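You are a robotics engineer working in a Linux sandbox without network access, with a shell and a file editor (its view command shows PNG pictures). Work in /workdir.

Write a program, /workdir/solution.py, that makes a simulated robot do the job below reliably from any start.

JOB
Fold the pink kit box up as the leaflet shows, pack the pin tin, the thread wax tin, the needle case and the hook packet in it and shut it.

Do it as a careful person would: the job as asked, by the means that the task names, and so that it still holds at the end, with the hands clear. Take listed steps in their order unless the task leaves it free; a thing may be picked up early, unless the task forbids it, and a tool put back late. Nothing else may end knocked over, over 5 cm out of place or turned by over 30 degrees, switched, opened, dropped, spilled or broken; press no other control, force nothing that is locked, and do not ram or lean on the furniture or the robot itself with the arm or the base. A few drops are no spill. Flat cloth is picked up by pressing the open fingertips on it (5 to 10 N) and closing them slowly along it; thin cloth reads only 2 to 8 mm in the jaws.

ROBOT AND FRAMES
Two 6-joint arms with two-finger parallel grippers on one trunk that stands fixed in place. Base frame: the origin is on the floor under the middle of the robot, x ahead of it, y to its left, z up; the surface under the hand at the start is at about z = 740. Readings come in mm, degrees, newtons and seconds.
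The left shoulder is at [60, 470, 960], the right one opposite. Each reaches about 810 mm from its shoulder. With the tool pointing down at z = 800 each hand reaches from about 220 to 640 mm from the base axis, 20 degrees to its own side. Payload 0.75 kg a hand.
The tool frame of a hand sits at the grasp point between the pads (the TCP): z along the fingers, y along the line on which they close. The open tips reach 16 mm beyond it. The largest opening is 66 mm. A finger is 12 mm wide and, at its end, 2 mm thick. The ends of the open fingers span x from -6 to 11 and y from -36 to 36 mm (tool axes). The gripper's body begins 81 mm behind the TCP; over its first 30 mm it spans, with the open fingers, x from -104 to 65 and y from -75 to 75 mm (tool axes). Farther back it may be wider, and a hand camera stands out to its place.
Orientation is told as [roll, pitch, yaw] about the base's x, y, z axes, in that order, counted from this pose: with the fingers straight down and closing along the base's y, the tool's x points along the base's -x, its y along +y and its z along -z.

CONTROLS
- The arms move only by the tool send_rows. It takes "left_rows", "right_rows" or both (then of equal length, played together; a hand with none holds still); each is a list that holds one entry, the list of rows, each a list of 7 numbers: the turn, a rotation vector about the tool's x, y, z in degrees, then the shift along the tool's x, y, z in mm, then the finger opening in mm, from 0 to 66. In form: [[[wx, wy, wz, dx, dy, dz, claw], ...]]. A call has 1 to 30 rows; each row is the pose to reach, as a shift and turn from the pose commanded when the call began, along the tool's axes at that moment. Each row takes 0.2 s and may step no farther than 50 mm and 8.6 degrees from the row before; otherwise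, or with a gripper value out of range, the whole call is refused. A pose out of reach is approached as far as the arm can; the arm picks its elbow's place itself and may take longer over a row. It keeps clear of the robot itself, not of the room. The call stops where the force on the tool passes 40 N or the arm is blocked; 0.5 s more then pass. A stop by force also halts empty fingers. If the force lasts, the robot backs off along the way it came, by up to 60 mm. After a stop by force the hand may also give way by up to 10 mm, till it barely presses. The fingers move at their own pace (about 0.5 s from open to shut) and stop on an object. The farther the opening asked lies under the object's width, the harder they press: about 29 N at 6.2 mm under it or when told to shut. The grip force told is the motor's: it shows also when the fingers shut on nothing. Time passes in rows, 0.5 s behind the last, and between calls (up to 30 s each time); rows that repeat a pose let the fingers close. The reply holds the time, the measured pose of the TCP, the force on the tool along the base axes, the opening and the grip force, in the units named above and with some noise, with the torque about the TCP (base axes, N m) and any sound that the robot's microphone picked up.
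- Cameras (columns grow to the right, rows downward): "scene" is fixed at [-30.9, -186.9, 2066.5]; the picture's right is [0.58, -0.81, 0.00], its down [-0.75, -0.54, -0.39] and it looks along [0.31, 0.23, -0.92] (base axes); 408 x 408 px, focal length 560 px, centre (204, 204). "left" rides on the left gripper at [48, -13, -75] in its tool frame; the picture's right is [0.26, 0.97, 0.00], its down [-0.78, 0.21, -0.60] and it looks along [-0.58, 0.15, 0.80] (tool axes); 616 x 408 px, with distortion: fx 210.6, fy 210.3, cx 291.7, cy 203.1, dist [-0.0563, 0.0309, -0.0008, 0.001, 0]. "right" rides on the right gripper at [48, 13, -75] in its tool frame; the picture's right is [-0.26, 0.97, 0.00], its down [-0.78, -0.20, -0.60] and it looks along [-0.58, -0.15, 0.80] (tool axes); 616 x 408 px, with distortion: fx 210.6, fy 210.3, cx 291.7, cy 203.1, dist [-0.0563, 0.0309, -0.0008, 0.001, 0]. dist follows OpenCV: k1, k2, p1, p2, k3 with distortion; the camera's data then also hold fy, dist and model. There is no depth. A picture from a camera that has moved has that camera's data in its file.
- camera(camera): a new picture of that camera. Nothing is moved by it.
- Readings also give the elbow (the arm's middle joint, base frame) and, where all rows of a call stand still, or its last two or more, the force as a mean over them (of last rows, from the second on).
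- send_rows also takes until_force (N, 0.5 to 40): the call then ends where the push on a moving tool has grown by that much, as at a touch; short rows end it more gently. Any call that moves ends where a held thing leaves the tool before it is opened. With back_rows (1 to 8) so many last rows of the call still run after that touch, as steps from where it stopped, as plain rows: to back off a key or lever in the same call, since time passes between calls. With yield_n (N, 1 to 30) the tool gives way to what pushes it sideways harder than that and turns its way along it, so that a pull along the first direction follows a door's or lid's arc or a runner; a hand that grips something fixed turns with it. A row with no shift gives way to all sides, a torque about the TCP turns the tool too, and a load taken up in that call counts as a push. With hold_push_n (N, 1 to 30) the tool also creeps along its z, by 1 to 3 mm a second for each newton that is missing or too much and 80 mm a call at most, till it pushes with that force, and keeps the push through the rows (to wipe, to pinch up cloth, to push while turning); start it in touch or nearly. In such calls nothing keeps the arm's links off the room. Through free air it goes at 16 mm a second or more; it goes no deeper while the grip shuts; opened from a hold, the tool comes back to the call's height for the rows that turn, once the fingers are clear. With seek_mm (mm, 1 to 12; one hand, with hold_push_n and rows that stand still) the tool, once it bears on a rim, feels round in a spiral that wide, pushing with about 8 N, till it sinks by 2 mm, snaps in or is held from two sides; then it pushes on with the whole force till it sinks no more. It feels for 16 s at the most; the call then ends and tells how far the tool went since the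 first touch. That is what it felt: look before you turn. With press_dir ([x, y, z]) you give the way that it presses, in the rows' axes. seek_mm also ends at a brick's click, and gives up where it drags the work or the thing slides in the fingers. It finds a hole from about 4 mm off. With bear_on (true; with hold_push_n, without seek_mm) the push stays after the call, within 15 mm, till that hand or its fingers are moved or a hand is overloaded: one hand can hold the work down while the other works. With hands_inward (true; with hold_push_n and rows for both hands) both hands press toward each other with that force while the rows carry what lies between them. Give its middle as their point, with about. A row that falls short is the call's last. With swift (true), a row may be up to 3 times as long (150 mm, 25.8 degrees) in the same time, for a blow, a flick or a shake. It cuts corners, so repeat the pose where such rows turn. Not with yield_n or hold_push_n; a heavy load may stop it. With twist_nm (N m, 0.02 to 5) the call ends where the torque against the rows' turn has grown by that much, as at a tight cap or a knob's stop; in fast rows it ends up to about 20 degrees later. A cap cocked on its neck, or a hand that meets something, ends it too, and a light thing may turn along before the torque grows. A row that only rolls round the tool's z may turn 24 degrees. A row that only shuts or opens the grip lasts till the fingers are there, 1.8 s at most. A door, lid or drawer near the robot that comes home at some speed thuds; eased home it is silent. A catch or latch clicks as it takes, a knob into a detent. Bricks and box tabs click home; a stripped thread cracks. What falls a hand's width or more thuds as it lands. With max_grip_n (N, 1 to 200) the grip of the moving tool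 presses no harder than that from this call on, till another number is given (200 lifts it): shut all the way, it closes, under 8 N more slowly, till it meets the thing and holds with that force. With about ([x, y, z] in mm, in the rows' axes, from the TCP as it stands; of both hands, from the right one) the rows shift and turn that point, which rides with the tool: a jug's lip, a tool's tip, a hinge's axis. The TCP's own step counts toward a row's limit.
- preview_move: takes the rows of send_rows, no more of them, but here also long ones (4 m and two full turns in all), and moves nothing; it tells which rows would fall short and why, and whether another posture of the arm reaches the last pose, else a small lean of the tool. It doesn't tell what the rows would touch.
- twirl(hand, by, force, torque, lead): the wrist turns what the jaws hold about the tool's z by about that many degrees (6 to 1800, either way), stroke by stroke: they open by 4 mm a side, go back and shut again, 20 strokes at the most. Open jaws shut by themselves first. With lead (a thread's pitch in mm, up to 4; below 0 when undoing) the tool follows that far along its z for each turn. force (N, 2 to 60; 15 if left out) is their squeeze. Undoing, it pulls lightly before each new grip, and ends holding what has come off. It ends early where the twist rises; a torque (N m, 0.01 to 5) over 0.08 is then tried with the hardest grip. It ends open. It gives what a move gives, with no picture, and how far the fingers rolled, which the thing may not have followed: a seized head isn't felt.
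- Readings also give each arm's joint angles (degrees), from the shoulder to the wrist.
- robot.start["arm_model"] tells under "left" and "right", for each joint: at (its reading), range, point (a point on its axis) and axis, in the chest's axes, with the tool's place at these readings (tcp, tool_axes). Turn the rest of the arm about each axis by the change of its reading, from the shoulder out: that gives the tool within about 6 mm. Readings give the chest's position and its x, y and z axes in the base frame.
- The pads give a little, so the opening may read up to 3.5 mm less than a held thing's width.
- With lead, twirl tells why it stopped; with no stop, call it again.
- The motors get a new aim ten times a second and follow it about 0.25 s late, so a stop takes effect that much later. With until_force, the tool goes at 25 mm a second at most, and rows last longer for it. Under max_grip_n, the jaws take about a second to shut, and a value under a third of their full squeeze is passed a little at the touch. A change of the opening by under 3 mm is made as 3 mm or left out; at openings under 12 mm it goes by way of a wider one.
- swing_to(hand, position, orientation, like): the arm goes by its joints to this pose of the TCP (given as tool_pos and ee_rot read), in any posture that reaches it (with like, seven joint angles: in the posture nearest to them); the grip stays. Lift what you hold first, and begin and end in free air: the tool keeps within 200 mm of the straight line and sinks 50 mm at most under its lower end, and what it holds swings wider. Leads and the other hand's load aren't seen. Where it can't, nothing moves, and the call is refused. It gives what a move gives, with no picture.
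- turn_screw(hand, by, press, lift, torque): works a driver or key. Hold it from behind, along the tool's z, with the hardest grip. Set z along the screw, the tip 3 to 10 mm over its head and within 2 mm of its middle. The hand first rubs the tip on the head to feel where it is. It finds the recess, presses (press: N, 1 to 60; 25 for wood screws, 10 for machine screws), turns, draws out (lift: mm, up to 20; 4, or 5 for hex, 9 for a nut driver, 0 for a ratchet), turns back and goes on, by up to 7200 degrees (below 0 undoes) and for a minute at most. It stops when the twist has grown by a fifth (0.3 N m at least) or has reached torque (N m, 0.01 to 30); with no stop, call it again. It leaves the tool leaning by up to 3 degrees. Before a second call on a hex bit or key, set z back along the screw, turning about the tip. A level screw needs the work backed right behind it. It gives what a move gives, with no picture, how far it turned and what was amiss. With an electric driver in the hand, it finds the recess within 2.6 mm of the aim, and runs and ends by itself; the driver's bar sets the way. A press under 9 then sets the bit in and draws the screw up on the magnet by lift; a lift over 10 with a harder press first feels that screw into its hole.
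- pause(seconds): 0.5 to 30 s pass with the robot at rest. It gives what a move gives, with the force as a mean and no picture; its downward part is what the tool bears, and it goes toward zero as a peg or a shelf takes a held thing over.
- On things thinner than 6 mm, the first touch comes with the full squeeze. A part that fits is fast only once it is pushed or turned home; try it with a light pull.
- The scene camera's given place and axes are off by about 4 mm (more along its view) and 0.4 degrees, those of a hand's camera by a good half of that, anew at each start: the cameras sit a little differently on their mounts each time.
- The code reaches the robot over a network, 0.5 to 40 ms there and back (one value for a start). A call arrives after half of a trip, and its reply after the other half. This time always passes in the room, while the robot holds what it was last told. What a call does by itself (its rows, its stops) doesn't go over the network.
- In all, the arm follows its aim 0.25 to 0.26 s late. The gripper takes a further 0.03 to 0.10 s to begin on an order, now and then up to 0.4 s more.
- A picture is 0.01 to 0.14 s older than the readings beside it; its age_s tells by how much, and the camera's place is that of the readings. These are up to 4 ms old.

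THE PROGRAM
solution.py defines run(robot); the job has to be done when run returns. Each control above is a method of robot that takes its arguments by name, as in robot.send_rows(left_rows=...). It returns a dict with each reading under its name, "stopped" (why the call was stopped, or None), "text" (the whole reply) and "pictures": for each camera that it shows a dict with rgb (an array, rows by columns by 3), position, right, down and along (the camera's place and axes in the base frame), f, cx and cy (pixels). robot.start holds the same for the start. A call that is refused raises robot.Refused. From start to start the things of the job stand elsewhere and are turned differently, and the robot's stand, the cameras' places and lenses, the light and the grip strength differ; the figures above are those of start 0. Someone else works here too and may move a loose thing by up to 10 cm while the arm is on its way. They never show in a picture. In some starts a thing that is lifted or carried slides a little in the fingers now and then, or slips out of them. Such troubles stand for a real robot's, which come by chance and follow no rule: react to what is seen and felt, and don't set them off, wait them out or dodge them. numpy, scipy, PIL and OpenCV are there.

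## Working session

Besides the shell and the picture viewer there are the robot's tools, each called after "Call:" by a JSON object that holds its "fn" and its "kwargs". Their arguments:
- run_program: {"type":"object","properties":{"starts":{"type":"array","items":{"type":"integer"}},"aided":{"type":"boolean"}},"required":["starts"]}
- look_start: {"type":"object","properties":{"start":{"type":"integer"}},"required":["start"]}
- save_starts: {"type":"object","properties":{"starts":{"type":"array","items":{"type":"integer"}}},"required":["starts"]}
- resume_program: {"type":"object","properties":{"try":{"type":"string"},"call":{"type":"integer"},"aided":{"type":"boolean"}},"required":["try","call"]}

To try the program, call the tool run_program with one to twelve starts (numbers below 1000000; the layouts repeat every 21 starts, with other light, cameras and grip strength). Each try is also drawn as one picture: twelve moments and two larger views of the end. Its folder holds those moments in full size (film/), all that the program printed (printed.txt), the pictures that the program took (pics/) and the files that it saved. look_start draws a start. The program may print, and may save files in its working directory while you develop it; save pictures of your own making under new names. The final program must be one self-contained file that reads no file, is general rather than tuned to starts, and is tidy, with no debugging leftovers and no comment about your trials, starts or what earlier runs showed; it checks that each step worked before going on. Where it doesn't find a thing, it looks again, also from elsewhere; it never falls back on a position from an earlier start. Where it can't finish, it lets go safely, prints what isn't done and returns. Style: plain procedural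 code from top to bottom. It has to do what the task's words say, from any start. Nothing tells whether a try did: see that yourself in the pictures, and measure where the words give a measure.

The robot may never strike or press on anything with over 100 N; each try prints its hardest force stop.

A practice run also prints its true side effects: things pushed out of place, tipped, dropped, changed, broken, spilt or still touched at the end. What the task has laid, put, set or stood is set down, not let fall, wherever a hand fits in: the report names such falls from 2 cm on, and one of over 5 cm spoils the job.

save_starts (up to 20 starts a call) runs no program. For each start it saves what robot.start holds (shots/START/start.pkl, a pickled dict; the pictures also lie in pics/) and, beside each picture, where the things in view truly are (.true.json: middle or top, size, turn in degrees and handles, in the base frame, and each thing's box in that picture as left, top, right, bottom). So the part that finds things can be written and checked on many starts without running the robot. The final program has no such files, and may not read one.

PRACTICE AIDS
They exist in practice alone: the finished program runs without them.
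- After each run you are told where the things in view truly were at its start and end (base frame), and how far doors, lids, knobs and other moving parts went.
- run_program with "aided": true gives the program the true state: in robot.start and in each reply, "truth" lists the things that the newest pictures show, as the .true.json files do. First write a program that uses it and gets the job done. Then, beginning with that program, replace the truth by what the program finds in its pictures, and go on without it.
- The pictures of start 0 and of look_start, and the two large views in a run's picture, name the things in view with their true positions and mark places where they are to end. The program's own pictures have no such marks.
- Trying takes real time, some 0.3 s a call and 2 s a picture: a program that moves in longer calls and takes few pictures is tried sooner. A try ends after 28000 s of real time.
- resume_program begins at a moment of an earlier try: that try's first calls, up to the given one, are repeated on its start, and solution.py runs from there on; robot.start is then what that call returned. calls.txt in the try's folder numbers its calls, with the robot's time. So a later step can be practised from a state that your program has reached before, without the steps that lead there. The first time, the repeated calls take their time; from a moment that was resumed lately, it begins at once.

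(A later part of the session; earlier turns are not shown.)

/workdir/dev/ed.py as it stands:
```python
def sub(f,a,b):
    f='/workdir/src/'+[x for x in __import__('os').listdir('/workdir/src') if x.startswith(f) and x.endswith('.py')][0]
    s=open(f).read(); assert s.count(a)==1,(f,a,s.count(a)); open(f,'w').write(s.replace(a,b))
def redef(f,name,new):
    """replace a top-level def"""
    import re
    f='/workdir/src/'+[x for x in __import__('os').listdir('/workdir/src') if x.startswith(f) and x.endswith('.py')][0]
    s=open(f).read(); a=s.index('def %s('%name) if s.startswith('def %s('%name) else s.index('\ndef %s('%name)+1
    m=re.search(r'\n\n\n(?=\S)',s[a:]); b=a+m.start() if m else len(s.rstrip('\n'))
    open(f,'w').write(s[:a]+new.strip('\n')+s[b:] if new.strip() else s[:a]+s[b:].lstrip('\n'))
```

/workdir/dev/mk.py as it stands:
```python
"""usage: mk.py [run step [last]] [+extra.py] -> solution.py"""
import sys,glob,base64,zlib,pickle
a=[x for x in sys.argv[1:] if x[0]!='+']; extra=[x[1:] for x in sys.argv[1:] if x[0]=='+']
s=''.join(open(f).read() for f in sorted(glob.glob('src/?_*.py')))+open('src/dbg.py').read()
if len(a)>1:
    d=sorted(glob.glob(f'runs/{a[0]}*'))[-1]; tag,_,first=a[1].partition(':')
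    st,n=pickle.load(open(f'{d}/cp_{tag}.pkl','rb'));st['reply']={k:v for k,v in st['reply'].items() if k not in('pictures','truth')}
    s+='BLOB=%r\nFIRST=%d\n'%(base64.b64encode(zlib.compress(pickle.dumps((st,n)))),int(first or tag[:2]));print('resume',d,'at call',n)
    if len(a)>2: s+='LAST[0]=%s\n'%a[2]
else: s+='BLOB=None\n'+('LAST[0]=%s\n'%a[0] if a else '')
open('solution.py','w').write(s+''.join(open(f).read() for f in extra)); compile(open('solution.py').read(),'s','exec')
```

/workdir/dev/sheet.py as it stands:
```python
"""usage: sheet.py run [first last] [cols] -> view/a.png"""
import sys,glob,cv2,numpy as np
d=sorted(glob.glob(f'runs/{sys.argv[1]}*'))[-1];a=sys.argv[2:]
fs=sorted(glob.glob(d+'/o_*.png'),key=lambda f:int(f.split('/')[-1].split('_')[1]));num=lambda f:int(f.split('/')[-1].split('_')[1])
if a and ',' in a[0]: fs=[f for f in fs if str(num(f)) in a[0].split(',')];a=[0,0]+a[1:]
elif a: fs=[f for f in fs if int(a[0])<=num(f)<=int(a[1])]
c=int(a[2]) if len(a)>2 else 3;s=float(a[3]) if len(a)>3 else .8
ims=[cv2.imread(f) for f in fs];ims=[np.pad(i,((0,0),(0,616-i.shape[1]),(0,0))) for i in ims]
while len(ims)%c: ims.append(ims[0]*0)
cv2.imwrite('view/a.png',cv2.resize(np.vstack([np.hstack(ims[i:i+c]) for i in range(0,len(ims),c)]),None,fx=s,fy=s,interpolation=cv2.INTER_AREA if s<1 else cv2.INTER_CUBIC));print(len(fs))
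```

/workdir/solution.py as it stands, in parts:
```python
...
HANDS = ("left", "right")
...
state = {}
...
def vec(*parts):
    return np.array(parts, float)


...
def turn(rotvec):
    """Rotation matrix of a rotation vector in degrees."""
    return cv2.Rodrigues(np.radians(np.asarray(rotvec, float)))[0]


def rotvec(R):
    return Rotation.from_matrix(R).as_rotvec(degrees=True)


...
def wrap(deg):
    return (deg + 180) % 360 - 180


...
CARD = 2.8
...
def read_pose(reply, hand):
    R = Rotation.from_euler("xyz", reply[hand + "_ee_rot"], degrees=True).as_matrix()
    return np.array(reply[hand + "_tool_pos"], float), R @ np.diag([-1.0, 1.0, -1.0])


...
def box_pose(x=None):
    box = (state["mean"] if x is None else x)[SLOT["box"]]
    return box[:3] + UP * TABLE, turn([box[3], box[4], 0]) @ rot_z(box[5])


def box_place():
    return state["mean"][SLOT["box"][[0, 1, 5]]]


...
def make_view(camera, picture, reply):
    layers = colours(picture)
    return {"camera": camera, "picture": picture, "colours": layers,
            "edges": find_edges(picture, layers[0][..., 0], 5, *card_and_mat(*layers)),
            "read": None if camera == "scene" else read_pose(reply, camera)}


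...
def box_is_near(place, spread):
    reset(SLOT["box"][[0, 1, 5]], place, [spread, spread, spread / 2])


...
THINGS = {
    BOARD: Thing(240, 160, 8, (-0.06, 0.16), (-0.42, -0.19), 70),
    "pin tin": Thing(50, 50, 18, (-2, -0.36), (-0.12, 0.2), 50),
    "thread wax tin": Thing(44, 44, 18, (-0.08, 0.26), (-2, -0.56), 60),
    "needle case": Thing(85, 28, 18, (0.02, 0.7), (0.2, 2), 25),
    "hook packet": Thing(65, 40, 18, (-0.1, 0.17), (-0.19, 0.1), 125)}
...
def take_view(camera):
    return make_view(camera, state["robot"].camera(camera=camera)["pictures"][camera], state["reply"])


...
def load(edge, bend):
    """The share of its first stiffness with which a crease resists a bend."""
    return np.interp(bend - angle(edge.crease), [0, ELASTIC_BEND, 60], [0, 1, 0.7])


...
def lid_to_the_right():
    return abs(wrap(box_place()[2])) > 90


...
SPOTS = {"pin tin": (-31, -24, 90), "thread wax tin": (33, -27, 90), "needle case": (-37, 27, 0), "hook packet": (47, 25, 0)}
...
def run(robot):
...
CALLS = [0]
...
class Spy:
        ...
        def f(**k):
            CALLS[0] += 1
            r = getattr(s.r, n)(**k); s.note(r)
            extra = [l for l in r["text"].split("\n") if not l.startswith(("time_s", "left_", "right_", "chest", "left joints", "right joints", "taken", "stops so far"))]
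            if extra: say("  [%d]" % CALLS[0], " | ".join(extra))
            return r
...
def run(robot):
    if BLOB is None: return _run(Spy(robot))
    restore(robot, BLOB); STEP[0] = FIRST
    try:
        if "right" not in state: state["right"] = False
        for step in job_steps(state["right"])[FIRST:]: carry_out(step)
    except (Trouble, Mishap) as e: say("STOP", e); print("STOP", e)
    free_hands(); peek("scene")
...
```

Call:
{"fn": "run_program", "kwargs": {"starts": [3,4], "aided": true}}

```text
start 3: the program crashed; ended at 53 s after 26 calls; force stops 0; side effects: none; picture: runs/056_start3/film.png
truly, at the start (base frame, mm): pink kit box middle [457.0, -120.0, 741.0], turned -1.0 degrees; pin tin middle [508.0, 326.0, 757.0], turned -84.0 degrees; pink kit box inside top [457.0, -118.0, 743.0], turned -1.0 degrees; thread wax tin middle [516.0, 247.0, 757.0], turned -84.0 degrees; needle case middle [437.0, 279.0, 757.0], turned -80.0 degrees; hook packet middle [365.0, 271.0, 757.0], turned -89.0 degrees; pink kit box left back ear middle [338.0, -23.0, 741.0], turned to 0.0 degrees (shut 90.0, open 0.0); pink kit box left lid wing middle [350.0, 71.0, 741.0], turned to 0.0 degrees (shut 90.0, open 0.0); pink kit box left side middle [337.0, -118.0, 741.0], turned to 0.0 degrees (shut 90.0, open 0.0); pink kit box back wall middle [459.0, -24.0, 741.0], turned to -0.0 degrees (shut 90.0, open 0.0); pink kit box lid middle [460.0, 67.0, 741.0], turned to 0.0 degrees (shut 90.0, open 0.0); notions board middle [442.0, 279.0, 744.0], turned -84.0 degrees; pink kit box left front ear middle [336.0, -215.0, 741.0], turned to -0.0 degrees (shut 90.0, open 0.0); pink kit box lid flap middle [461.0, 153.0, 741.0], turned to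 0.0 degrees (shut 90.0, open 0.0); pink kit box front wall middle [456.0, -215.0, 741.0], turned to -0.0 degrees (shut 90.0, open 0.0); pink kit box right back ear middle [579.0, -26.0, 741.0], turned to 0.0 degrees (shut 90.0, open 0.0)
truly, at the end (base frame, mm): pink kit box middle [457.0, -120.0, 741.0], turned -1.0 degrees; pin tin middle [508.0, 326.0, 757.0], turned -84.0 degrees; pink kit box inside top [457.0, -118.0, 743.0], turned -1.0 degrees; thread wax tin middle [516.0, 247.0, 757.0], turned -84.0 degrees; needle case middle [437.0, 279.0, 757.0], turned -80.0 degrees; hook packet middle [365.0, 271.0, 757.0], turned -89.0 degrees; pink kit box left front ear middle [336.0, -215.0, 741.0], turned to -0.0 degrees (shut 90.0, open 0.0); notions board middle [442.0, 279.0, 744.0], turned -84.0 degrees; pink kit box inner wall middle [455.0, -270.0, 741.0], turned to 0.0 degrees (shut 90.0, open 0.0); pink kit box wall top middle [456.0, -243.0, 741.0], turned to -0.0 degrees (shut 90.0, open 0.0); pink kit box front wall middle [456.0, -215.0, 741.0], turned to -0.0 degrees (shut 90.0, open 0.0); pink kit box left side middle [337.0, -118.0, 741.0], turned to 0.0 degrees (shut 90.0, open 0.0); pink kit box lid flap middle [461.0, 153.0, 741.0], turned to 0.0 degrees (shut 90.0, open 0.0); pink kit box left lid wing middle [350.0, 71.0, 741.0], turned to 0.0 degrees (shut 90.0, open 0.0); pink kit box right front ear middle [577.0, -219.0, 741.0], turned to -0.0 degrees (shut 90.0, open 0.0); pink kit box lid middle [460.0, 67.0, 741.0], turned to 0.0 degrees (shut 90.0, open 0.0)
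truly, parts that move: pink kit box left back ear turns from 90 (shut) to 0 (open) degrees: 0 at the start, 0 to 0 on the way, 0 at the end; pink kit box left lid wing turns from 90 (shut) to 0 (open) degrees: 0 at the start, 0 to 0 on the way, 0 at the end; pink kit box left side turns from 90 (shut) to 0 (open) degrees: 0 at the start, 0 to 0 on the way, 0 at the end; pink kit box back wall turns from 90 (shut) to 0 (open) degrees: -0 at the start, -0 to -0 on the way, -0 at the end; pink kit box lid turns from 90 (shut) to 0 (open) degrees: 0 at the start, 0 to 0 on the way, 0 at the end; pink kit box left front ear turns from 90 (shut) to 0 (open) degrees: -0 at the start, -0 to -0 on the way, -0 at the end; pink kit box lid flap turns from 90 (shut) to 0 (open) degrees: 0 at the start, 0 to 0 on the way, 0 at the end; pink kit box front wall turns from 90 (shut) to 0 (open) degrees: -0 at the start, -0 to -0 on the way, -0 at the end
Traceback (most recent call last):
  File "solution.py", line 2067, in run
    if BLOB is None: return _run(Spy(robot))
                            ~~~~^^^^^^^^^^^^
  File "solution.py", line 1969, in run
    steps = job_steps(lid_to_the_right())
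  File "solution.py", line 2075, in job_steps
    def job_steps(right): state["right"] = right; return _job_steps(right)
                                                         ~~~~~~~~~~^^^^^^^
  File "solution.py", line 1924, in job_steps
    front, places = ["front", "rim", "inner"], {name: pair[right] for name, pair in PLACES.items()}
                                                      ~~~~^^^^^^^
TypeError: tuple indices must be integers or slices, not numpy.bool

start 4: the program crashed; ended at 53 s after 27 calls; force stops 0; side effects: none; picture: runs/056_start4/film.png
truly, at the start (base frame, mm): pink kit box middle [392.0, -108.0, 741.0], turned -177.0 degrees; pin tin middle [544.0, 319.0, 757.0], turned -87.0 degrees; pink kit box inside top [392.0, -109.0, 743.0], turned -177.0 degrees; thread wax tin middle [548.0, 239.0, 757.0], turned -87.0 degrees; needle case middle [471.0, 275.0, 757.0], turned -83.0 degrees; hook packet middle [398.0, 271.0, 757.0], turned -92.0 degrees; pink kit box front wall middle [386.0, -12.0, 741.0], turned to -0.0 degrees (shut 90.0, open 0.0); pink kit box wall top middle [385.0, 15.0, 741.0], turned to -0.0 degrees (shut 90.0, open 0.0); pink kit box inner wall middle [383.0, 42.0, 741.0], turned to -0.0 degrees (shut 90.0, open 0.0); pink kit box right front ear middle [266.0, -17.0, 741.0], turned to -0.0 degrees (shut 90.0, open 0.0); pink kit box right side middle [271.0, -115.0, 741.0], turned to 0.0 degrees (shut 90.0, open 0.0); pink kit box left front ear middle [507.0, -4.0, 741.0], turned to -0.0 degrees (shut 90.0, open 0.0); pink kit box left side middle [512.0, -101.0, 741.0], turned to 0.0 degrees (shut 90.0, open 0.0); pink kit box back wall middle [397.0, -203.0, 741.0], turned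 to -0.0 degrees (shut 90.0, open 0.0); pink kit box right back ear middle [277.0, -210.0, 741.0], turned to 0.0 degrees (shut 90.0, open 0.0); notions board middle [476.0, 275.0, 744.0], turned -87.0 degrees
truly, at the end (base frame, mm): pink kit box middle [392.0, -108.0, 741.0], turned -177.0 degrees; pin tin middle [544.0, 319.0, 757.0], turned -87.0 degrees; pink kit box inside top [392.0, -109.0, 743.0], turned -177.0 degrees; thread wax tin middle [548.0, 239.0, 757.0], turned -87.0 degrees; needle case middle [471.0, 275.0, 757.0], turned -83.0 degrees; hook packet middle [398.0, 271.0, 757.0], turned -92.0 degrees; pink kit box right lid wing middle [293.0, -303.0, 741.0], turned to 0.0 degrees (shut 90.0, open 0.0); pink kit box lid flap middle [407.0, -380.0, 741.0], turned to 0.0 degrees (shut 90.0, open 0.0); pink kit box lid middle [403.0, -294.0, 741.0], turned to 0.0 degrees (shut 90.0, open 0.0); pink kit box right back ear middle [277.0, -210.0, 741.0], turned to 0.0 degrees (shut 90.0, open 0.0); pink kit box back wall middle [397.0, -203.0, 741.0], turned to -0.0 degrees (shut 90.0, open 0.0); notions board middle [476.0, 275.0, 744.0], turned -87.0 degrees; pink kit box right side middle [271.0, -115.0, 741.0], turned to 0.0 degrees (shut 90.0, open 0.0); pink kit box left lid wing middle [513.0, -290.0, 741.0], turned to 0.0 degrees (shut 90.0, open 0.0); pink kit box left back ear middle [518.0, -196.0, 741.0], turned to 0.0 degrees (shut 90.0, open 0.0); pink kit box inner wall middle [383.0, 42.0, 741.0], turned to -0.0 degrees (shut 90.0, open 0.0)
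truly, parts that move: pink kit box front wall turns from 90 (shut) to 0 (open) degrees: -0 at the start, -0 to -0 on the way, -0 at the end; pink kit box wall top turns from 90 (shut) to 0 (open) degrees: -0 at the start, -0 to -0 on the way, -0 at the end; pink kit box inner wall turns from 90 (shut) to 0 (open) degrees: -0 at the start, -0 to -0 on the way, -0 at the end; pink kit box right front ear turns from 90 (shut) to 0 (open) degrees: -0 at the start, -0 to -0 on the way, -0 at the end; pink kit box right side turns from 90 (shut) to 0 (open) degrees: 0 at the start, 0 to 0 on the way, 0 at the end; pink kit box left front ear turns from 90 (shut) to 0 (open) degrees: -0 at the start, -0 to -0 on the way, -0 at the end; pink kit box left side turns from 90 (shut) to 0 (open) degrees: 0 at the start, 0 to 0 on the way, 0 at the end; pink kit box back wall turns from 90 (shut) to 0 (open) degrees: -0 at the start, -0 to -0 on the way, -0 at the end
Traceback (most recent call last):
  File "solution.py", line 2067, in run
    if BLOB is None: return _run(Spy(robot))
                            ~~~~^^^^^^^^^^^^
  File "solution.py", line 1969, in run
    steps = job_steps(lid_to_the_right())
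  File "solution.py", line 2075, in job_steps
    def job_steps(right): state["right"] = right; return _job_steps(right)
                                                         ~~~~~~~~~~^^^^^^^
  File "solution.py", line 1924, in job_steps
    front, places = ["front", "rim", "inner"], {name: pair[right] for name, pair in PLACES.items()}
                                                      ~~~~^^^^^^^
TypeError: tuple indices must be integers or slices, not numpy.bool
```

```bash
cd /workdir; python3 - <<'EOF'
exec(open('/workdir/dev/ed.py').read())
sub('d_','return abs(wrap(box_place()[2])) > 90','return bool(abs(wrap(box_place()[2])) > 90)')
EOF
cat > dev/mock.py <<'EOF'
"""kinematic smoke test: mock.py start"""
import sys,os,pickle,inspect
os.makedirs('/tmp/mock',exist_ok=True); src=open('/workdir/solution.py').read(); os.chdir('/tmp/mock')
exec(compile(src,'solution.py','exec'))
N=int(sys.argv[1]); S=pickle.load(open(f'/workdir/shots/{N}/start.pkl','rb'))
class Mock:
    class Refused(Exception): pass
    def __init__(s): s.start=S; s.r={k:v for k,v in S.items() if k!='pictures'}; s.rows=0
    def send_rows(s,**k):
        r=dict(s.r); r['text']=''; r['stopped']=None; stack=[f.function for f in inspect.stack(0)]
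        for h in HANDS:
            if h+'_rows' in k:
                rows=np.array(k[h+'_rows'][0]); assert len(rows)<=30
                full=np.vstack([np.zeros(7),rows]); assert np.linalg.norm(np.diff(full[:,3:6],axis=0),axis=1).max()<=50
                assert max(np.linalg.norm(rotvec(turn(a[:3]).T@turn(b[:3]))) for a,b in zip(full,full[1:]))<=8.6
                p,R=read_pose(r,h); p,R=p+R@rows[-1,3:6],R@turn(rows[-1,:3])
                r[h+'_tool_pos']=p; r[h+'_ee_rot']=Rotation.from_matrix(R@np.diag([-1.,1,-1])).as_euler('xyz',degrees=True)
                w=rows[-1,6]
                if w<1 and 'pack' in stack: w=THINGS[[f for f in inspect.stack(0) if f.function=='pack'][0].frame.f_locals['name']].width-1
                elif w<1 and 'roll_top_over' in stack: w=8.5
                elif w<1 and 'take_hold' in stack: w=2.5
                r[h+'_gripper_width']=w; r[h+'_grip_force']=8
        r['time_s']+=0.5+0.2*len(rows)
        if 'seat_inner_wall' in stack: r['text']='heard: click'
        s.r=r; return r
    def pause(s,seconds): s.r=dict(s.r,time_s=s.r['time_s']+seconds); return s.r
    def camera(s,camera): return dict(s.r,pictures=S['pictures'],text='')
def look(c):
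    if 'drag_blank' in [f.function for f in inspect.stack(0)][:2]: box_is_near(inspect.stack(0)[1].frame.f_locals['goal'],3)
    return take_view(c)
def peek(*a): pass
def seek(*n):
    for c in ('scene','left'): _ft(make_view(c,S['pictures'][c],S),*n)
_ft=find_things
def find_things(v,*n):
    fr=inspect.stack(0)[1]
    if fr.function=='pack': b,B=box_pose(); state['things'][n[0]]=b+B@vec(*SPOTS[n[0]][:2],CARD),box_place()[2]+SPOTS[n[0]][2]
    return True
def seen_in_hand(*a): return 0
_pb=place_box
def run_():
    global get_bearings
    run(Mock())
run_()
print(''.join(l for l in open('dbg.txt') if 'PLAN' in l or 'MISHAP' in l or '====' in l) if len(sys.argv)>2 else '', CALLS, state['reply']['time_s'])
EOF
python3 dev/mk.py; (time python3 dev/mock.py 3 v | cut -c1-150) 2>&1 | tail -70; python3 dev/mock.py 4 v | grep -v ==== | cut -c1-110
```

```text
Stopped: the box is nowhere to be seen. Not done: shut the lid.
===== fold the left side up 0
draw the blank along PLAN 25/25 l [0 200] l0
draw the blank along PLAN 25/25 r [0 -30] l0
lift a side PLAN 12/16 r ((-144.4, 40), 25, 1) hold [40 40] l45
===== fold the right side up 0
take hold of the box PLAN 8/10 r (('side', -1), ((-124, 40), array([1., 0.]), -1))
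lift a side PLAN 16/19 r ((144.4, 40), 20, 1) hold [-40 40] l25
===== fold the right front ear in 0
take hold of the box PLAN 25/25 r (('side', 1), ((124, 0), array([-1., 0.]), -1))
fold a flap PLAN 24/25 r ((124, -102), array([-1., 0.]), 1) hold [0 150] l15
===== fold the left front ear in 0
fold a flap PLAN 32/24 r ((-124, -102), array([1., 0.]), 1) hold [0 150] l15
===== fold the left back ear in 0
fold a flap PLAN 17/18 r ((-124, 102), array([1., 0.]), -1) hold [0 230] l15
===== fold the right back ear in 0
fold a flap PLAN 32/24 r ((124, 102), array([-1., 0.]), -1) hold [0 230] l15
===== raise the front wall 0
take hold of the box PLAN 25/25 r (('side', 1), ((124, 0), array([-1., 0.]), -1))
lift the front wall PLAN 17/23 r ((0, -170.9), 25, -1) hold [0 35] l35
===== bend the wall top over 0
bend the wall top PLAN 25/25 r ((0, -146), array([0., 1.]), -1)
===== click the inner wall down 0
roll the wall top over PLAN 21/25 r (1, 1) hold ((-122, 35), array([1. , -0.3]), -1)
press the wall top PLAN 10/22 l [-55 -70] l38
MISHAP the fingertips missed the wall's top
===== click the inner wall down 1
===== fold the back wall up 0
take hold of the box PLAN 25/25 r (('side', 1), ((112, -25), array([-1., 0.]), 1))
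tip the tray PLAN 9/9 l (('side', -1), ((-112, -25), array([1., 0.]), 1))
===== fold the lid's flap in 0
fold a flap of the lid PLAN 15/18 l ((-40, 292.2), 25, 1) hold [-40 140] l25
===== fold the lid's left wing in 0
take hold of the box PLAN 24/25 l (('side', -1), ((-112, 0), array([1. , 0.3]), -1))
fold a flap of the lid PLAN 22/25 l ((-132.2, 180), 25, 1) hold [40 180] l25
===== fold the lid's right wing in 0
fold a flap of the lid PLAN 15/18 r ((132.2, 215), 25, -1) hold [-40 215] l25
===== set the tray down 0
tip the tray PLAN 25/25 r (('side', 1), ((112, -25), array([-1., 0.]), 1))
===== pack the pin tin 0
take hold of the box PLAN 25/25 l (('side', -1), ((-112, -25), array([1., 0.]), -1))
pick up the pin tin PLAN 25/25 l (30, 0, 0)
===== pack the thread wax tin 0
pick up the thread wax tin PLAN 25/25 l (0, 0, 0)
===== pack the needle case 0
pick up the needle case PLAN 25/25 l (0, 180, 0)
===== pack the hook packet 0
pick up the hook packet PLAN 18/23 l (0, 180, -15)
===== shut the lid 0
swing the lid PLAN 18/25 r (1, 30, 180) hold (-30, -1)
MISHAP the fingertips missed the wall's top
===== shut the lid 1
 [432] 781.3999999999992

real	0m22.353s
user	0m27.462s
sys	0m0.212s
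Stopped: the box is nowhere to be seen. Not done: shut the lid.
draw the blank along PLAN 23/25 l [0 -30] l25
draw the blank along PLAN 25/25 r [0 200] l0
lift a side PLAN 21/25 l ((144.4, -40), 25, -1) hold [-70 -40] l25
take hold of the box PLAN 21/23 r (('side', 1), ((124, -40), array([-1., 0.]), -1))
lift a side PLAN 13/17 r ((-144.4, 40), 20, 1) hold [40 40] l35
take hold of the box PLAN 18/25 r (('side', -1), ((-124, 0), array([0.8, -0.6]), -1))
fold a flap PLAN 14/14 l ((-124, -102), array([1., 0.]), -1) hold [0 150] l0
fold a flap PLAN 23/15 l ((124, -102), array([-1., 0.]), -1) hold [0 150] l0
fold a flap PLAN 17/19 r ((124, 102), array([-1., 0.]), 1) hold [0 -150] l0
fold a flap PLAN 24/16 r ((-124, 102), array([1., 0.]), 1) hold [0 -150] l0
take hold of the box PLAN 18/25 r (('side', -1), ((-124, 0), array([0.8, -0.6]), -1))
lift the front wall PLAN 20/24 l ((0, -170.9), 25, 1) hold [0 20] l35
bend the wall top PLAN 13/19 l ((0, -146), array([-0.5, 0.9]), 1)
take hold of the box PLAN 21/21 l (('side', 1), ((124, 0), array([-1., 0.]), 1))
roll the wall top over PLAN 18/19 l (-1, -1) hold ((122, 35), array([-1., 0.]), -1)
press the wall top PLAN 17/22 r [55 -70] l26
MISHAP the fingertips missed the wall's top
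take hold of the box PLAN 25/25 l (('side', -1), ((-112, -25), array([1., 0.]), -1))
tip the tray PLAN 12/12 r (('side', 1), ((112, -25), array([-1., 0.]), -1))
fold a flap of the lid PLAN 14/16 r ((0, 292.2), 25, -1) hold [0 140] l25
take hold of the box PLAN 25/25 r (('side', 1), ((112, -25), array([-1., 0.]), -1))
fold a flap of the lid PLAN 22/25 l ((-132.2, 180), 25, 1) hold [40 180] l25
fold a flap of the lid PLAN 15/18 r ((132.2, 215), 25, -1) hold [-40 215] l25
tip the tray PLAN 25/25 r (('side', 1), ((112, -25), array([-1., 0.]), 1))
take hold of the box PLAN 25/25 l (('side', -1), ((-112, -25), array([1., 0.]), -1))
pick up the pin tin PLAN 25/25 l (0, 0, 0)
pick up the thread wax tin PLAN 23/23 l (180, 180, 0)
pick up the needle case PLAN 25/25 l (0, 180, 0)
pick up the hook packet PLAN 18/23 l (0, 180, -15)
swing the lid PLAN 18/25 r (1, 30, 180) hold (-30, -1)
MISHAP the fingertips missed the wall's top
 [428] 792.3999999999992
```

Call:
{"fn": "run_program", "kwargs": {"starts": [3,4], "aided": true}}

```text
start 3: the program ran to its end; ended at 399 s after 216 calls; force stops 0; side effects: none; picture: runs/057_start3/film.png
truly, at the start (base frame, mm): pink kit box middle [457.0, -120.0, 741.0], turned -1.0 degrees; pin tin middle [508.0, 326.0, 757.0], turned -84.0 degrees; pink kit box inside top [457.0, -118.0, 743.0], turned -1.0 degrees; thread wax tin middle [516.0, 247.0, 757.0], turned -84.0 degrees; needle case middle [437.0, 279.0, 757.0], turned -80.0 degrees; hook packet middle [365.0, 271.0, 757.0], turned -89.0 degrees; pink kit box left back ear middle [338.0, -23.0, 741.0], turned to 0.0 degrees (shut 90.0, open 0.0); pink kit box left lid wing middle [350.0, 71.0, 741.0], turned to 0.0 degrees (shut 90.0, open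 0.0); pink kit box left side middle [337.0, -118.0, 741.0], turned to 0.0 degrees (shut 90.0, open 0.0); pink kit box back wall middle [459.0, -24.0, 741.0], turned to -0.0 degrees (shut 90.0, open 0.0); pink kit box lid middle [460.0, 67.0, 741.0], turned to 0.0 degrees (shut 90.0, open 0.0); notions board middle [442.0, 279.0, 744.0], turned -84.0 degrees; pink kit box left front ear middle [336.0, -215.0, 741.0], turned to -0.0 degrees (shut 90.0, open 0.0); pink kit box lid flap middle [461.0, 153.0, 741.0], turned to 0.0 degrees (shut 90.0, open 0.0); pink kit box front wall middle [456.0, -215.0, 741.0], turned to -0.0 degrees (shut 90.0, open 0.0); pink kit box right back ear middle [579.0, -26.0, 741.0], turned to 0.0 degrees (shut 90.0, open 0.0)
truly, at the end (base frame, mm): pink kit box middle [365.0, -205.0, 742.0], turned 2.0 degrees; pin tin middle [508.0, 326.0, 757.0], turned -84.0 degrees; pink kit box inside top [365.0, -203.0, 743.0], turned 2.0 degrees; thread wax tin middle [516.0, 247.0, 757.0], turned -84.0 degrees; needle case middle [437.0, 279.0, 757.0], turned -80.0 degrees; hook packet middle [365.0, 271.0, 757.0], turned -89.0 degrees; pink kit box left front ear middle [294.0, -279.0, 771.0], turned to 82.0 degrees (shut 90.0, open 0.0); pink kit box inner wall middle [370.0, -355.0, 742.0], turned to -0.0 degrees (shut 90.0, open 0.0); pink kit box wall top middle [369.0, -328.0, 742.0], turned to 0.0 degrees (shut 90.0, open 0.0); pink kit box front wall middle [368.0, -300.0, 742.0], turned to 0.1 degrees (shut 90.0, open 0.0); pink kit box left side middle [264.0, -208.0, 765.0], turned to 77.7 degrees (shut 90.0, open 0.0); pink kit box right front ear middle [440.0, -275.0, 770.0], turned to 81.2 degrees (shut 90.0, open 0.0); notions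 board middle [442.0, 279.0, 744.0], turned -84.0 degrees; pink kit box right side middle [466.0, -201.0, 765.0], turned to 79.7 degrees (shut 90.0, open 0.0); pink kit box left back ear middle [260.0, -113.0, 765.0], turned to -0.5 degrees (shut 90.0, open 0.0); pink kit box back wall middle [362.0, -109.0, 742.0], turned to -0.1 degrees (shut 90.0, open 0.0)
truly, parts that move: pink kit box left back ear turns from 90 (shut) to 0 (open) degrees: 0 at the start, -10.2 to 0 on the way, -0.5 at the end; pink kit box left lid wing turns from 90 (shut) to 0 (open) degrees: 0 at the start, 0 to 0.1 on the way, 0.1 at the end; pink kit box left side turns from 90 (shut) to 0 (open) degrees: 0 at the start, 0 to 139.4 on the way, 77.7 at the end; pink kit box back wall turns from 90 (shut) to 0 (open) degrees: -0 at the start, -2.1 to 0.8 on the way, -0.1 at the end; pink kit box lid turns from 90 (shut) to 0 (open) degrees: 0 at the start, -0.1 to 1.9 on the way, 0.1 at the end; pink kit box left front ear turns from 90 (shut) to 0 (open) degrees: -0 at the start, -10.2 to 142.3 on the way, 82 at the end; pink kit box lid flap turns from 90 (shut) to 0 (open) degrees: 0 at the start, 0 to 0 on the way, 0 at the end; pink kit box front wall turns from 90 (shut) to 0 (open) degrees: -0 at the start, -0 to 0.2 on the way, 0.1 at the end
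Stopped: the fingers missed the card. Not done: fold the left front ear in; fold the left back ear in; fold the right back ear in; raise the front wall; bend the wall top over; click the inner wall down; fold the back wall up; fold the lid's flap in; fold the lid's left wing in; fold the lid's right wing in; set the tray down; pack the pin tin; pack the thread wax tin; pack the needle case; pack the hook packet; shut the lid.

start 4: the program ran to its end; ended at 936 s after 480 calls; force stops 0; side effects: none; picture: runs/057_start4/film.png
truly, at the start (base frame, mm): pink kit box middle [392.0, -108.0, 741.0], turned -177.0 degrees; pin tin middle [544.0, 319.0, 757.0], turned -87.0 degrees; pink kit box inside top [392.0, -109.0, 743.0], turned -177.0 degrees; thread wax tin middle [548.0, 239.0, 757.0], turned -87.0 degrees; needle case middle [471.0, 275.0, 757.0], turned -83.0 degrees; hook packet middle [398.0, 271.0, 757.0], turned -92.0 degrees; pink kit box front wall middle [386.0, -12.0, 741.0], turned to -0.0 degrees (shut 90.0, open 0.0); pink kit box wall top middle [385.0, 15.0, 741.0], turned to -0.0 degrees (shut 90.0, open 0.0); pink kit box inner wall middle [383.0, 42.0, 741.0], turned to -0.0 degrees (shut 90.0, open 0.0); pink kit box right front ear middle [266.0, -17.0, 741.0], turned to -0.0 degrees (shut 90.0, open 0.0); pink kit box right side middle [271.0, -115.0, 741.0], turned to 0.0 degrees (shut 90.0, open 0.0); pink kit box left front ear middle [507.0, -4.0, 741.0], turned to -0.0 degrees (shut 90.0, open 0.0); pink kit box left side middle [512.0, -101.0, 741.0], turned to 0.0 degrees (shut 90.0, open 0.0); pink kit box back wall middle [397.0, -203.0, 741.0], turned to -0.0 degrees (shut 90.0, open 0.0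); pink kit box right back ear middle [277.0, -210.0, 741.0], turned to 0.0 degrees (shut 90.0, open 0.0); notions board middle [476.0, 275.0, 744.0], turned -87.0 degrees
truly, at the end (base frame, mm): pink kit box middle [364.0, 40.0, 741.0], turned -121.0 degrees; pink kit box inside top [366.0, 39.0, 743.0], turned -121.0 degrees; notions board middle [476.0, 275.0, 744.0], turned -87.0 degrees; pink kit box wall top middle [305.0, 74.0, 790.0], turned to 85.7 degrees (shut 90.0, open 0.0); pink kit box left side middle [414.0, 123.0, 766.0], turned to 90.1 degrees (shut 90.0, open 0.0); pink kit box front wall middle [303.0, 76.0, 766.0], turned to 89.4 degrees (shut 90.0, open 0.0); pink kit box lid flap middle [313.0, 70.0, 770.0], turned to 87.1 degrees (shut 90.0, open 0.0); pink kit box inner wall middle [309.0, 73.0, 766.0], turned to 93.4 degrees (shut 90.0, open 0.0); pink kit box right side middle [315.0, -44.0, 766.0], turned to 89.5 degrees (shut 90.0, open 0.0); pink kit box right lid wing middle [323.0, -39.0, 772.0], turned to 101.8 degrees (shut 90.0, open 0.0); pink kit box lid middle [371.0, 36.0, 790.0], turned to 92.5 degrees (shut 90.0, open 0.0)
truly, parts that move: pink kit box front wall turns from 90 (shut) to 0 (open) degrees: -0 at the start, -0.9 to 90.6 on the way, 89.4 at the end; pink kit box wall top turns from 90 (shut) to 0 (open) degrees: -0 at the start, -0.1 to 87 on the way, 85.7 at the end; pink kit box inner wall turns from 90 (shut) to 0 (open) degrees: -0 at the start, -0 to 138.9 on the way, 93.4 at the end; pink kit box right front ear turns from 90 (shut) to 0 (open) degrees: -0 at the start, -15.5 to 141.5 on the way, 89.6 at the end; pink kit box right side turns from 90 (shut) to 0 (open) degrees: 0 at the start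, 0 to 141.9 on the way, 89.5 at the end; pink kit box left front ear turns from 90 (shut) to 0 (open) degrees: -0 at the start, -6.5 to 141.2 on the way, 89.6 at the end; pink kit box left side turns from 90 (shut) to 0 (open) degrees: 0 at the start, 0 to 137.7 on the way, 90.1 at the end; pink kit box back wall turns from 90 (shut) to 0 (open) degrees: -0 at the start, -1.6 to 90.6 on the way, 87.4 at the end
The box is folded, packed and shut.
```

```bash
cd /workdir; grep -v "^thing\|CP \|^\[.*push\|bent\|held" runs/057_start3/dbg.txt | cut -c1-190 | sed -n 1,200p | awk 'NR<22 || NR>48' | head -90
```

```text
find_box scene 606 610 [455.1 -111.8 -0.7] TRUE (457,-120,1,-1)
[5] look left 743/746 EST [455.9 -113.5 -0.9] TRUE (457,-120,1,-1)
[7] look left 571/601 EST [455.9 -114.1 -0.8] TRUE (457,-120,1,-1)
[9] look left 813/818 EST [455.6 -113.6 -0.7] TRUE (457,-120,1,-1)
[11] look left 633/652 EST [455.9 -114.1 -0.7] TRUE (457,-120,1,-1)
[13] look left 832/877 EST [456.1 -114.2 -0.7] TRUE (457,-120,1,-1)
[16] look right 1020/1037 EST [454.4 -115.2 -0.9] TRUE (457,-120,1,-1)
[18] look right 509/539 EST [454.4 -114.9 -0.9] TRUE (457,-120,1,-1)
[20] look right 701/807 EST [454.4 -115. -0.9] TRUE (457,-120,1,-1)
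[22] look right 735/736 EST [455.3 -114.5 -0.8] TRUE (457,-120,1,-1)
[24] look right 622/877 EST [455.2 -114.7 -0.8] TRUE (457,-120,1,-1)
fingers {'left': np.True_, 'right': np.True_}
===== fold the left side up 0
draw the blank along PLAN 24/24 l [0 200] l0
draw the blank along PLAN 25/25 r [0 -30] l0
[28] look left 381/384 EST [455.3 -114.8 -0.8] TRUE (457,-120,1,-1)
[32] look right 508/674 EST [455.4 -114.7 -0.8] TRUE (457,-119,2,-1)
[38] look right 466/627 EST [426.4 -125.2 5.6] TRUE (429,-129,2,6)
[39] look left 357/357 EST [426.7 -125. 5.6] TRUE (429,-129,2,6)
draw the blank along PLAN 25/25 l [0 200] l0
draw the blank along PLAN 25/25 r [0 -30] l0
[108] look right 245/248 EST [353.8 -158.2 -16.8] ssi+=11 TRUE (357,-163,1,-17) ssi+=10
[112] look right 331/334 EST [354.1 -159.4 -16.9] ssi+=84 TRUE (357,-163,1,-17) ssi+=80
DONE fold the right side up EST [354.1 -159.4 -16.9] ssi-=79 ssi+=84 TRUE (357,-163,1,-17) ssi-=78 ssi+=80 fea+=-1 bea+=-1
===== fold the right front ear in 0
take hold of the box PLAN 25/25 r (('side', 1), ((124, 0), array([-1., 0.]), -1))
[117] look right 85/101 EST [354. -159.6 -16.9] ssi+=85 TRUE (357,-163,2,-17) ssi+=79 fea+=-1
[123] look right 93/96 EST [364.4 -201.5 2.2] ssi+=85 TRUE (367,-205,2,3) ssi+=80 fea+=-1
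fold a flap PLAN 24/25 r ((124, -102), array([-1., 0.]), 1) hold [0 150] l15
[126] look left 403/403 EST [363.6 -201.6 2.6] ssi+=81 TRUE (367,-205,2,3) ssi+=80
[130] look right 222/304 EST [363.9 -201.4 2.6] ssi+=81 TRUE (367,-207,2,3) ssi+=79 fea+=-1
[133] twisted r tip[78.7 -48.9 30.7] err[2.1 -7. 1.1] F17 w1.9 g24.1 (366,-206,3,2,t1) ssi+=88 fea+=140
[139] look right 284/388 EST [363.4 -202.7 1.6] ssi+=81 fea+=82 TRUE (365,-206,2,2) ssi+=80 fea+=81
DONE fold the right front ear in EST [363.4 -202.7 1.6] ssi-=79 ssi+=81 fea+=82 TRUE (365,-206,2,2) ssi+=80 fea+=81 bea+=-1
===== fold the left front ear in 0
fold a flap PLAN 29/21 r ((-124, -102), array([1., 0.]), 1) hold [0 150] l15
[141] look right 221/455 EST [363.2 -204.2 1.7] ssi-=79 TRUE (365,-206,2,2) ssi-=78
[144] twisted r tip[-77. -39.2 30.3] err[-0.4 2.6 0.8] F6 w2.2 g23.9 (365,-206,3,2) ssi-=86 fea-=142
[150] look right 291/380 EST [362.3 -204.6 1.9] ssi-=79 fea-=4 TRUE (365,-206,2,2) ssi-=78 fea-=82
===== fold the left front ear in 1
find_box scene 458 460 [363.1 -200.1 1.9] ssi-=79 fea-=2 TRUE (365,-206,2,2) ssi-=78 fea-=82
[158] look scene 458/463 EST [363.2 -200.1 1.9] ssi-=79 fea-=1 TRUE (365,-206,2,2) ssi-=78 fea-=82
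fold a flap PLAN 21/22 r ((-124, -102), array([1., 0.]), 1) hold [0 150] l15
[160] look left 408/409 EST [363.2 -201.4 1.9] ssi-=79 fea-=1 TRUE (365,-206,2,2) ssi-=78
[164] look right 266/503 EST [362.8 -203. 1.8] ssi-=79 fea-=7 TRUE (366,-206,2,2) ssi-=78 fea-=82
MISHAP the fingers missed the card
===== fold the left front ear in 2
find_box scene 458 461 [362.9 -202.7 1.8] ssi-=79 fea-=6 TRUE (365,-205,2,2) ssi-=78 fea-=82
[178] look scene 462/468 EST [362.8 -202.6 1.8] ssi-=79 fea-=6 TRUE (365,-205,2,2) ssi-=78 fea-=82
fold a flap PLAN 22/23 r ((-124, -102), array([1., 0.]), 1) hold [0 150] l15
[180] look left 408/408 EST [362.8 -202.3 1.8] ssi-=79 fea-=6 TRUE (365,-205,2,2) ssi-=78
[184] look right 248/445 EST [363. -202.9 1.8] ssi-=79 fea-=7 TRUE (365,-205,2,2) ssi-=78 fea-=82
MISHAP the fingers missed the card
===== fold the left front ear in 3
find_box scene 460 467 [362.9 -202.1 1.9] ssi-=79 fea-=6 TRUE (365,-204,2,2) ssi-=78 fea-=82
[198] look scene 463/468 EST [362.9 -202.1 1.9] ssi-=79 fea-=5 TRUE (365,-204,2,2) ssi-=78 fea-=82
fold a flap PLAN 22/23 r ((-124, -102), array([1., 0.]), 1) hold [0 150] l15
[200] look left 387/388 EST [362.9 -201.8 1.9] ssi-=79 fea-=5 TRUE (365,-204,2,2) ssi-=78 fea-=82
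[204] look right 242/446 EST [362.9 -202.2 1.9] ssi-=79 fea-=7 TRUE (365,-205,2,2) ssi-=78 fea-=82
MISHAP the fingers missed the card
```

```bash
cd /workdir; grep "=====\|MISHAP\|heard\|stopped\|DONE" runs/057_start4/dbg.txt | cut -c1-260 | grep -v "=====.* 0$" | sed 's/^DONE //' | awk '{ if (length($0)>200) print substr($0,1,200); else print }' | head -40
```

```text
fold the right side up EST [430.9 -66.6 174.1] ssi+=79 TRUE (433,-67,1,173) ssi+=82 fea+=-2 bea+=-2
fold the left side up EST [385. -114.8 170.3] ssi-=81 ssi+=79 TRUE (386,-112,1,170) ssi-=80 fea-=-1 bea-=-1 ssi+=78 fea+=-2 bea+=-2
fold the left front ear in EST [353.7 -13.8 186.2] ssi-=81 fea-=82 ssi+=78 TRUE (356,-14,2,-174) ssi-=80 fea-=81 bea-=-1 bea+=-2
fold the right front ear in EST [355.6 -13.9 185.9] ssi-=81 fea-=82 ssi+=79 fea+=82 TRUE (357,-14,2,-175) bea-=-1 ssi+=78 fea+=82 bea+=-2
fold the right back ear in EST [356. -15.2 186.3] ssi-=81 fea-=82 ssi+=80 fea+=84 bea+=82 TRUE (358,-14,2,-174) fea-=81 ssi+=80 fea+=82 bea+=82
fold the left back ear in EST [355.5 -15. 185.8] ssi-=82 fea-=82 bea-=82 ssi+=80 fea+=84 bea+=82 TRUE (357,-14,2,-175) ssi-=80 fea-=81 bea-=81 fea+=81
raise the front wall EST [387.6 -11.1 167.6] front=44 rim=18 inner=18 ssi-=82 fea-=83 bea-=83 ssi+=80 fea+=81 bea+=82 TRUE (388,-10,1,167) front=45 rim=5 inner=25 ssi-=78 fea-=81 bea-=81 ssi+=78 fea+=
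bend the wall top over EST [385.5 -14. 168.] front=38 rim=32 inner=31 ssi-=82 fea-=82 bea-=83 ssi+=80 fea+=81 bea+=82 TRUE (387,-14,2,167) front=35 rim=4 inner=56 ssi-=78 fea-=81 bea-=81 ssi+=78 fea+=
[253] heard: click, click
click the inner wall down EST [378.9 40.2 202.5] front=88 rim=90 inner=90 ssi-=90 fea-=90 bea-=83 ssi+=91 fea+=90 bea+=81 TRUE (382,43,2,-158) front=89 rim=86 inner=93 ssi-=91 ssi+=91 bea+=82
fold the back wall up EST [372.6 26.8 200.1] front=88 rim=88 inner=90 back=34 ssi-=92 fea-=90 bea-=83 ssi+=91 fea+=90 bea+=81 TRUE (379,17,40,-160,t33) front=89 rim=86 inner=93 back=34 lid=-1 ssi+=89 
fold the lid's flap in EST [369.2 48.9 200.1] front=88 rim=89 inner=90 back=32 flap=70 ssi-=92 fea-=90 bea-=83 ssi+=91 fea+=90 bea+=81 TRUE (375,39,41,-160,t33) inner=93 back=33 flap=74 ssi-=89 bea-=8
fold the lid's left wing in EST [302.8 -19.9 -90.1] front=88 rim=89 inner=90 back=32 flap=75 ssi-=91 fea-=90 bea-=83 wwi-=101 ssi+=91 fea+=90 bea+=81 TRUE (316,-17,41,-91,t33) back=33 flap=74 ssi-=89 
fold the lid's right wing in EST [301.7 -18. -89.8] front=88 rim=89 inner=90 back=32 flap=75 ssi-=91 fea-=90 bea-=83 wwi-=101 ssi+=91 fea+=90 bea+=81 wwi+=100 TRUE (316,-17,41,-91,t33) back=33 flap=74
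set the tray down EST [301.4 -14.2 -90.6] front=88 rim=89 inner=90 back=32 lid=-1 flap=75 ssi-=91 fea-=90 bea-=83 wwi-=102 ssi+=91 fea+=90 bea+=81 wwi+=100 TRUE (303,-14,1,-91) front=89 rim=86 inner=9
pack the pin tin EST [366.5 36. -120.3] front=89 rim=92 inner=90 back=33 lid=-1 flap=75 ssi-=92 fea-=90 bea-=83 wwi-=102 ssi+=91 fea+=90 bea+=81 wwi+=105 TRUE (367,38,1,-121) front=89 rim=86 inner=93 
pack the thread wax tin EST [366.2 36.2 -120.3] front=89 rim=97 inner=90 back=33 lid=-1 flap=75 ssi-=92 fea-=90 bea-=83 wwi-=102 ssi+=91 fea+=90 bea+=81 wwi+=105 TRUE (367,38,1,-121) front=89 rim=86 i
pack the needle case EST [366.2 36.3 -119.9] front=89 rim=92 inner=90 back=33 lid=-1 flap=75 ssi-=92 fea-=90 bea-=83 wwi-=102 ssi+=91 fea+=90 bea+=81 wwi+=105 TRUE (367,38,1,-121) front=89 rim=86 inne
pack the hook packet EST [365.2 36.7 -120.] front=89 rim=91 inner=90 back=33 lid=-1 flap=75 ssi-=92 fea-=90 bea-=83 wwi-=102 ssi+=91 fea+=90 bea+=81 wwi+=105 TRUE (367,38,1,-121) front=89 rim=86 inner
shut the lid EST [362.7 36.1 -120.1] front=89 rim=91 inner=90 back=90 lid=90 flap=88 ssi-=92 fea-=90 bea-=83 wwi-=102 ssi+=92 fea+=90 bea+=79 wwi+=105 TRUE (364,40,1,-121) front=89 rim=86 inner=93 bac
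```

```bash
cd /workdir; python3 dev/sheet.py 057_start3 24,32,130,141,150,158 3 0.9
```

```text
6
```

View /workdir/view/a.png

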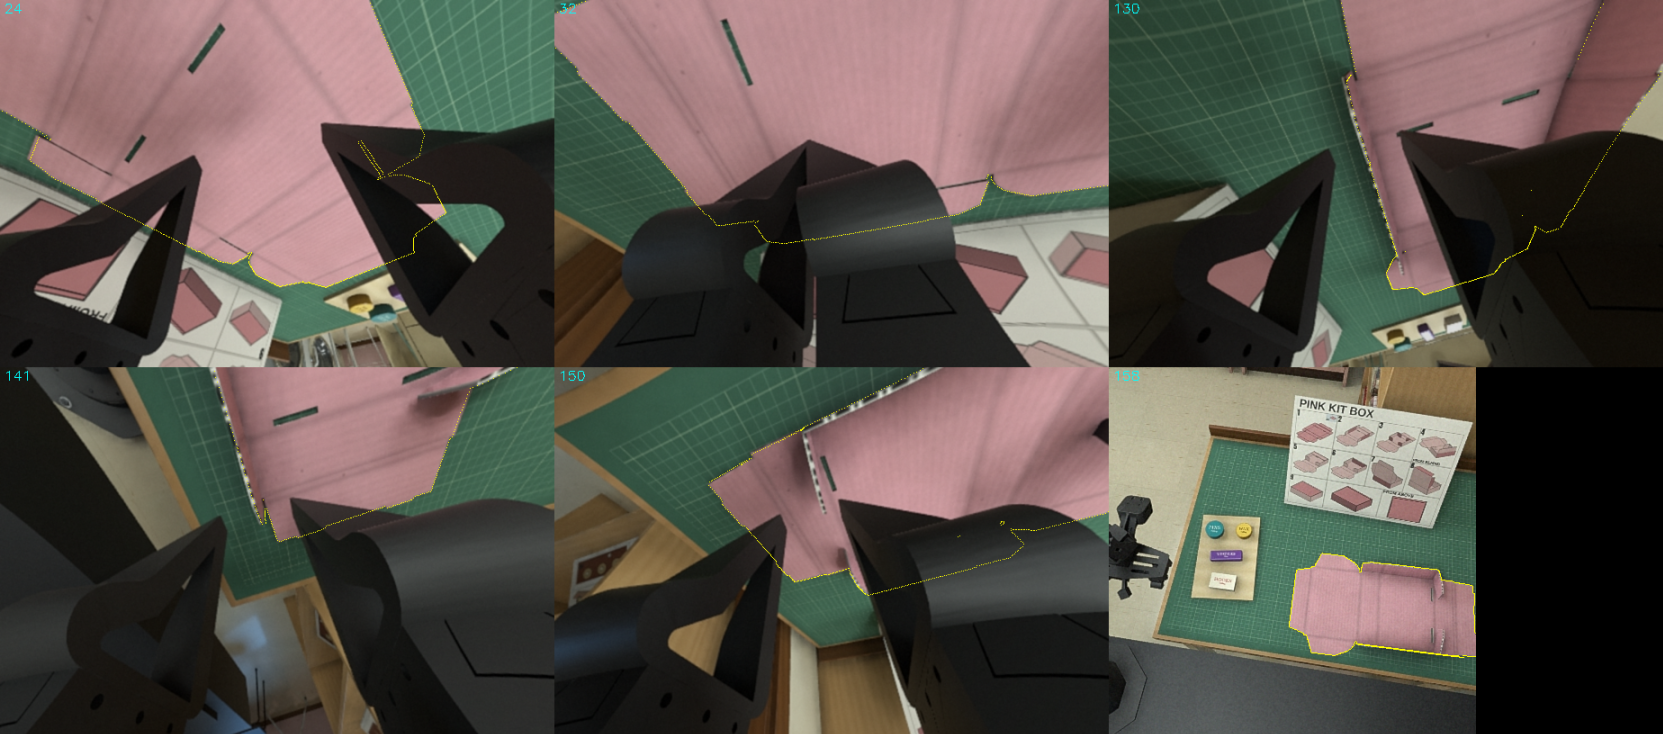

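```bash
cd /workdir; ls runs/057_start3/pics | head -12; ls runs/057_start3/pics | wc -l; cat runs/057_start3/pics/150_right.json; du -sh runs; df -h . | tail -1; python3 - <<'EOF'
import cv2,numpy as np
im=cv2.imread('runs/057_start3/pics/150_right.png'); a=cv2.resize(im[0:200,180:480],None,fx=3,fy=3,interpolation=cv2.INTER_CUBIC)
im=cv2.imread('runs/057_start3/pics/141_right.png'); b=cv2.resize(im[0:200,200:500],None,fx=3,fy=3,interpolation=cv2.INTER_CUBIC)
cv2.imwrite('view/a.png',np.hstack([a,b]))
EOF
```

```text
000_left.json
000_left.png
000_right.json
000_right.png
000_scene.json
000_scene.png
004_scene.json
004_scene.png
006_left.json
006_left.png
009_left.json
009_left.png
122
711M	runs
/dev/vda        252G  2.2G   79G   3% /cat: runs/057_start3/pics/150_right.json: No such file or directory
[ WARN:0@0.010] global loadsave.cpp:275 findDecoder imread_('runs/057_start3/pics/150_right.png'): can't open/read file: check file path/integrity
Traceback (most recent call last):
  File "<stdin>", line 2, in <module>
TypeError: 'NoneType' object is not subscriptable
```

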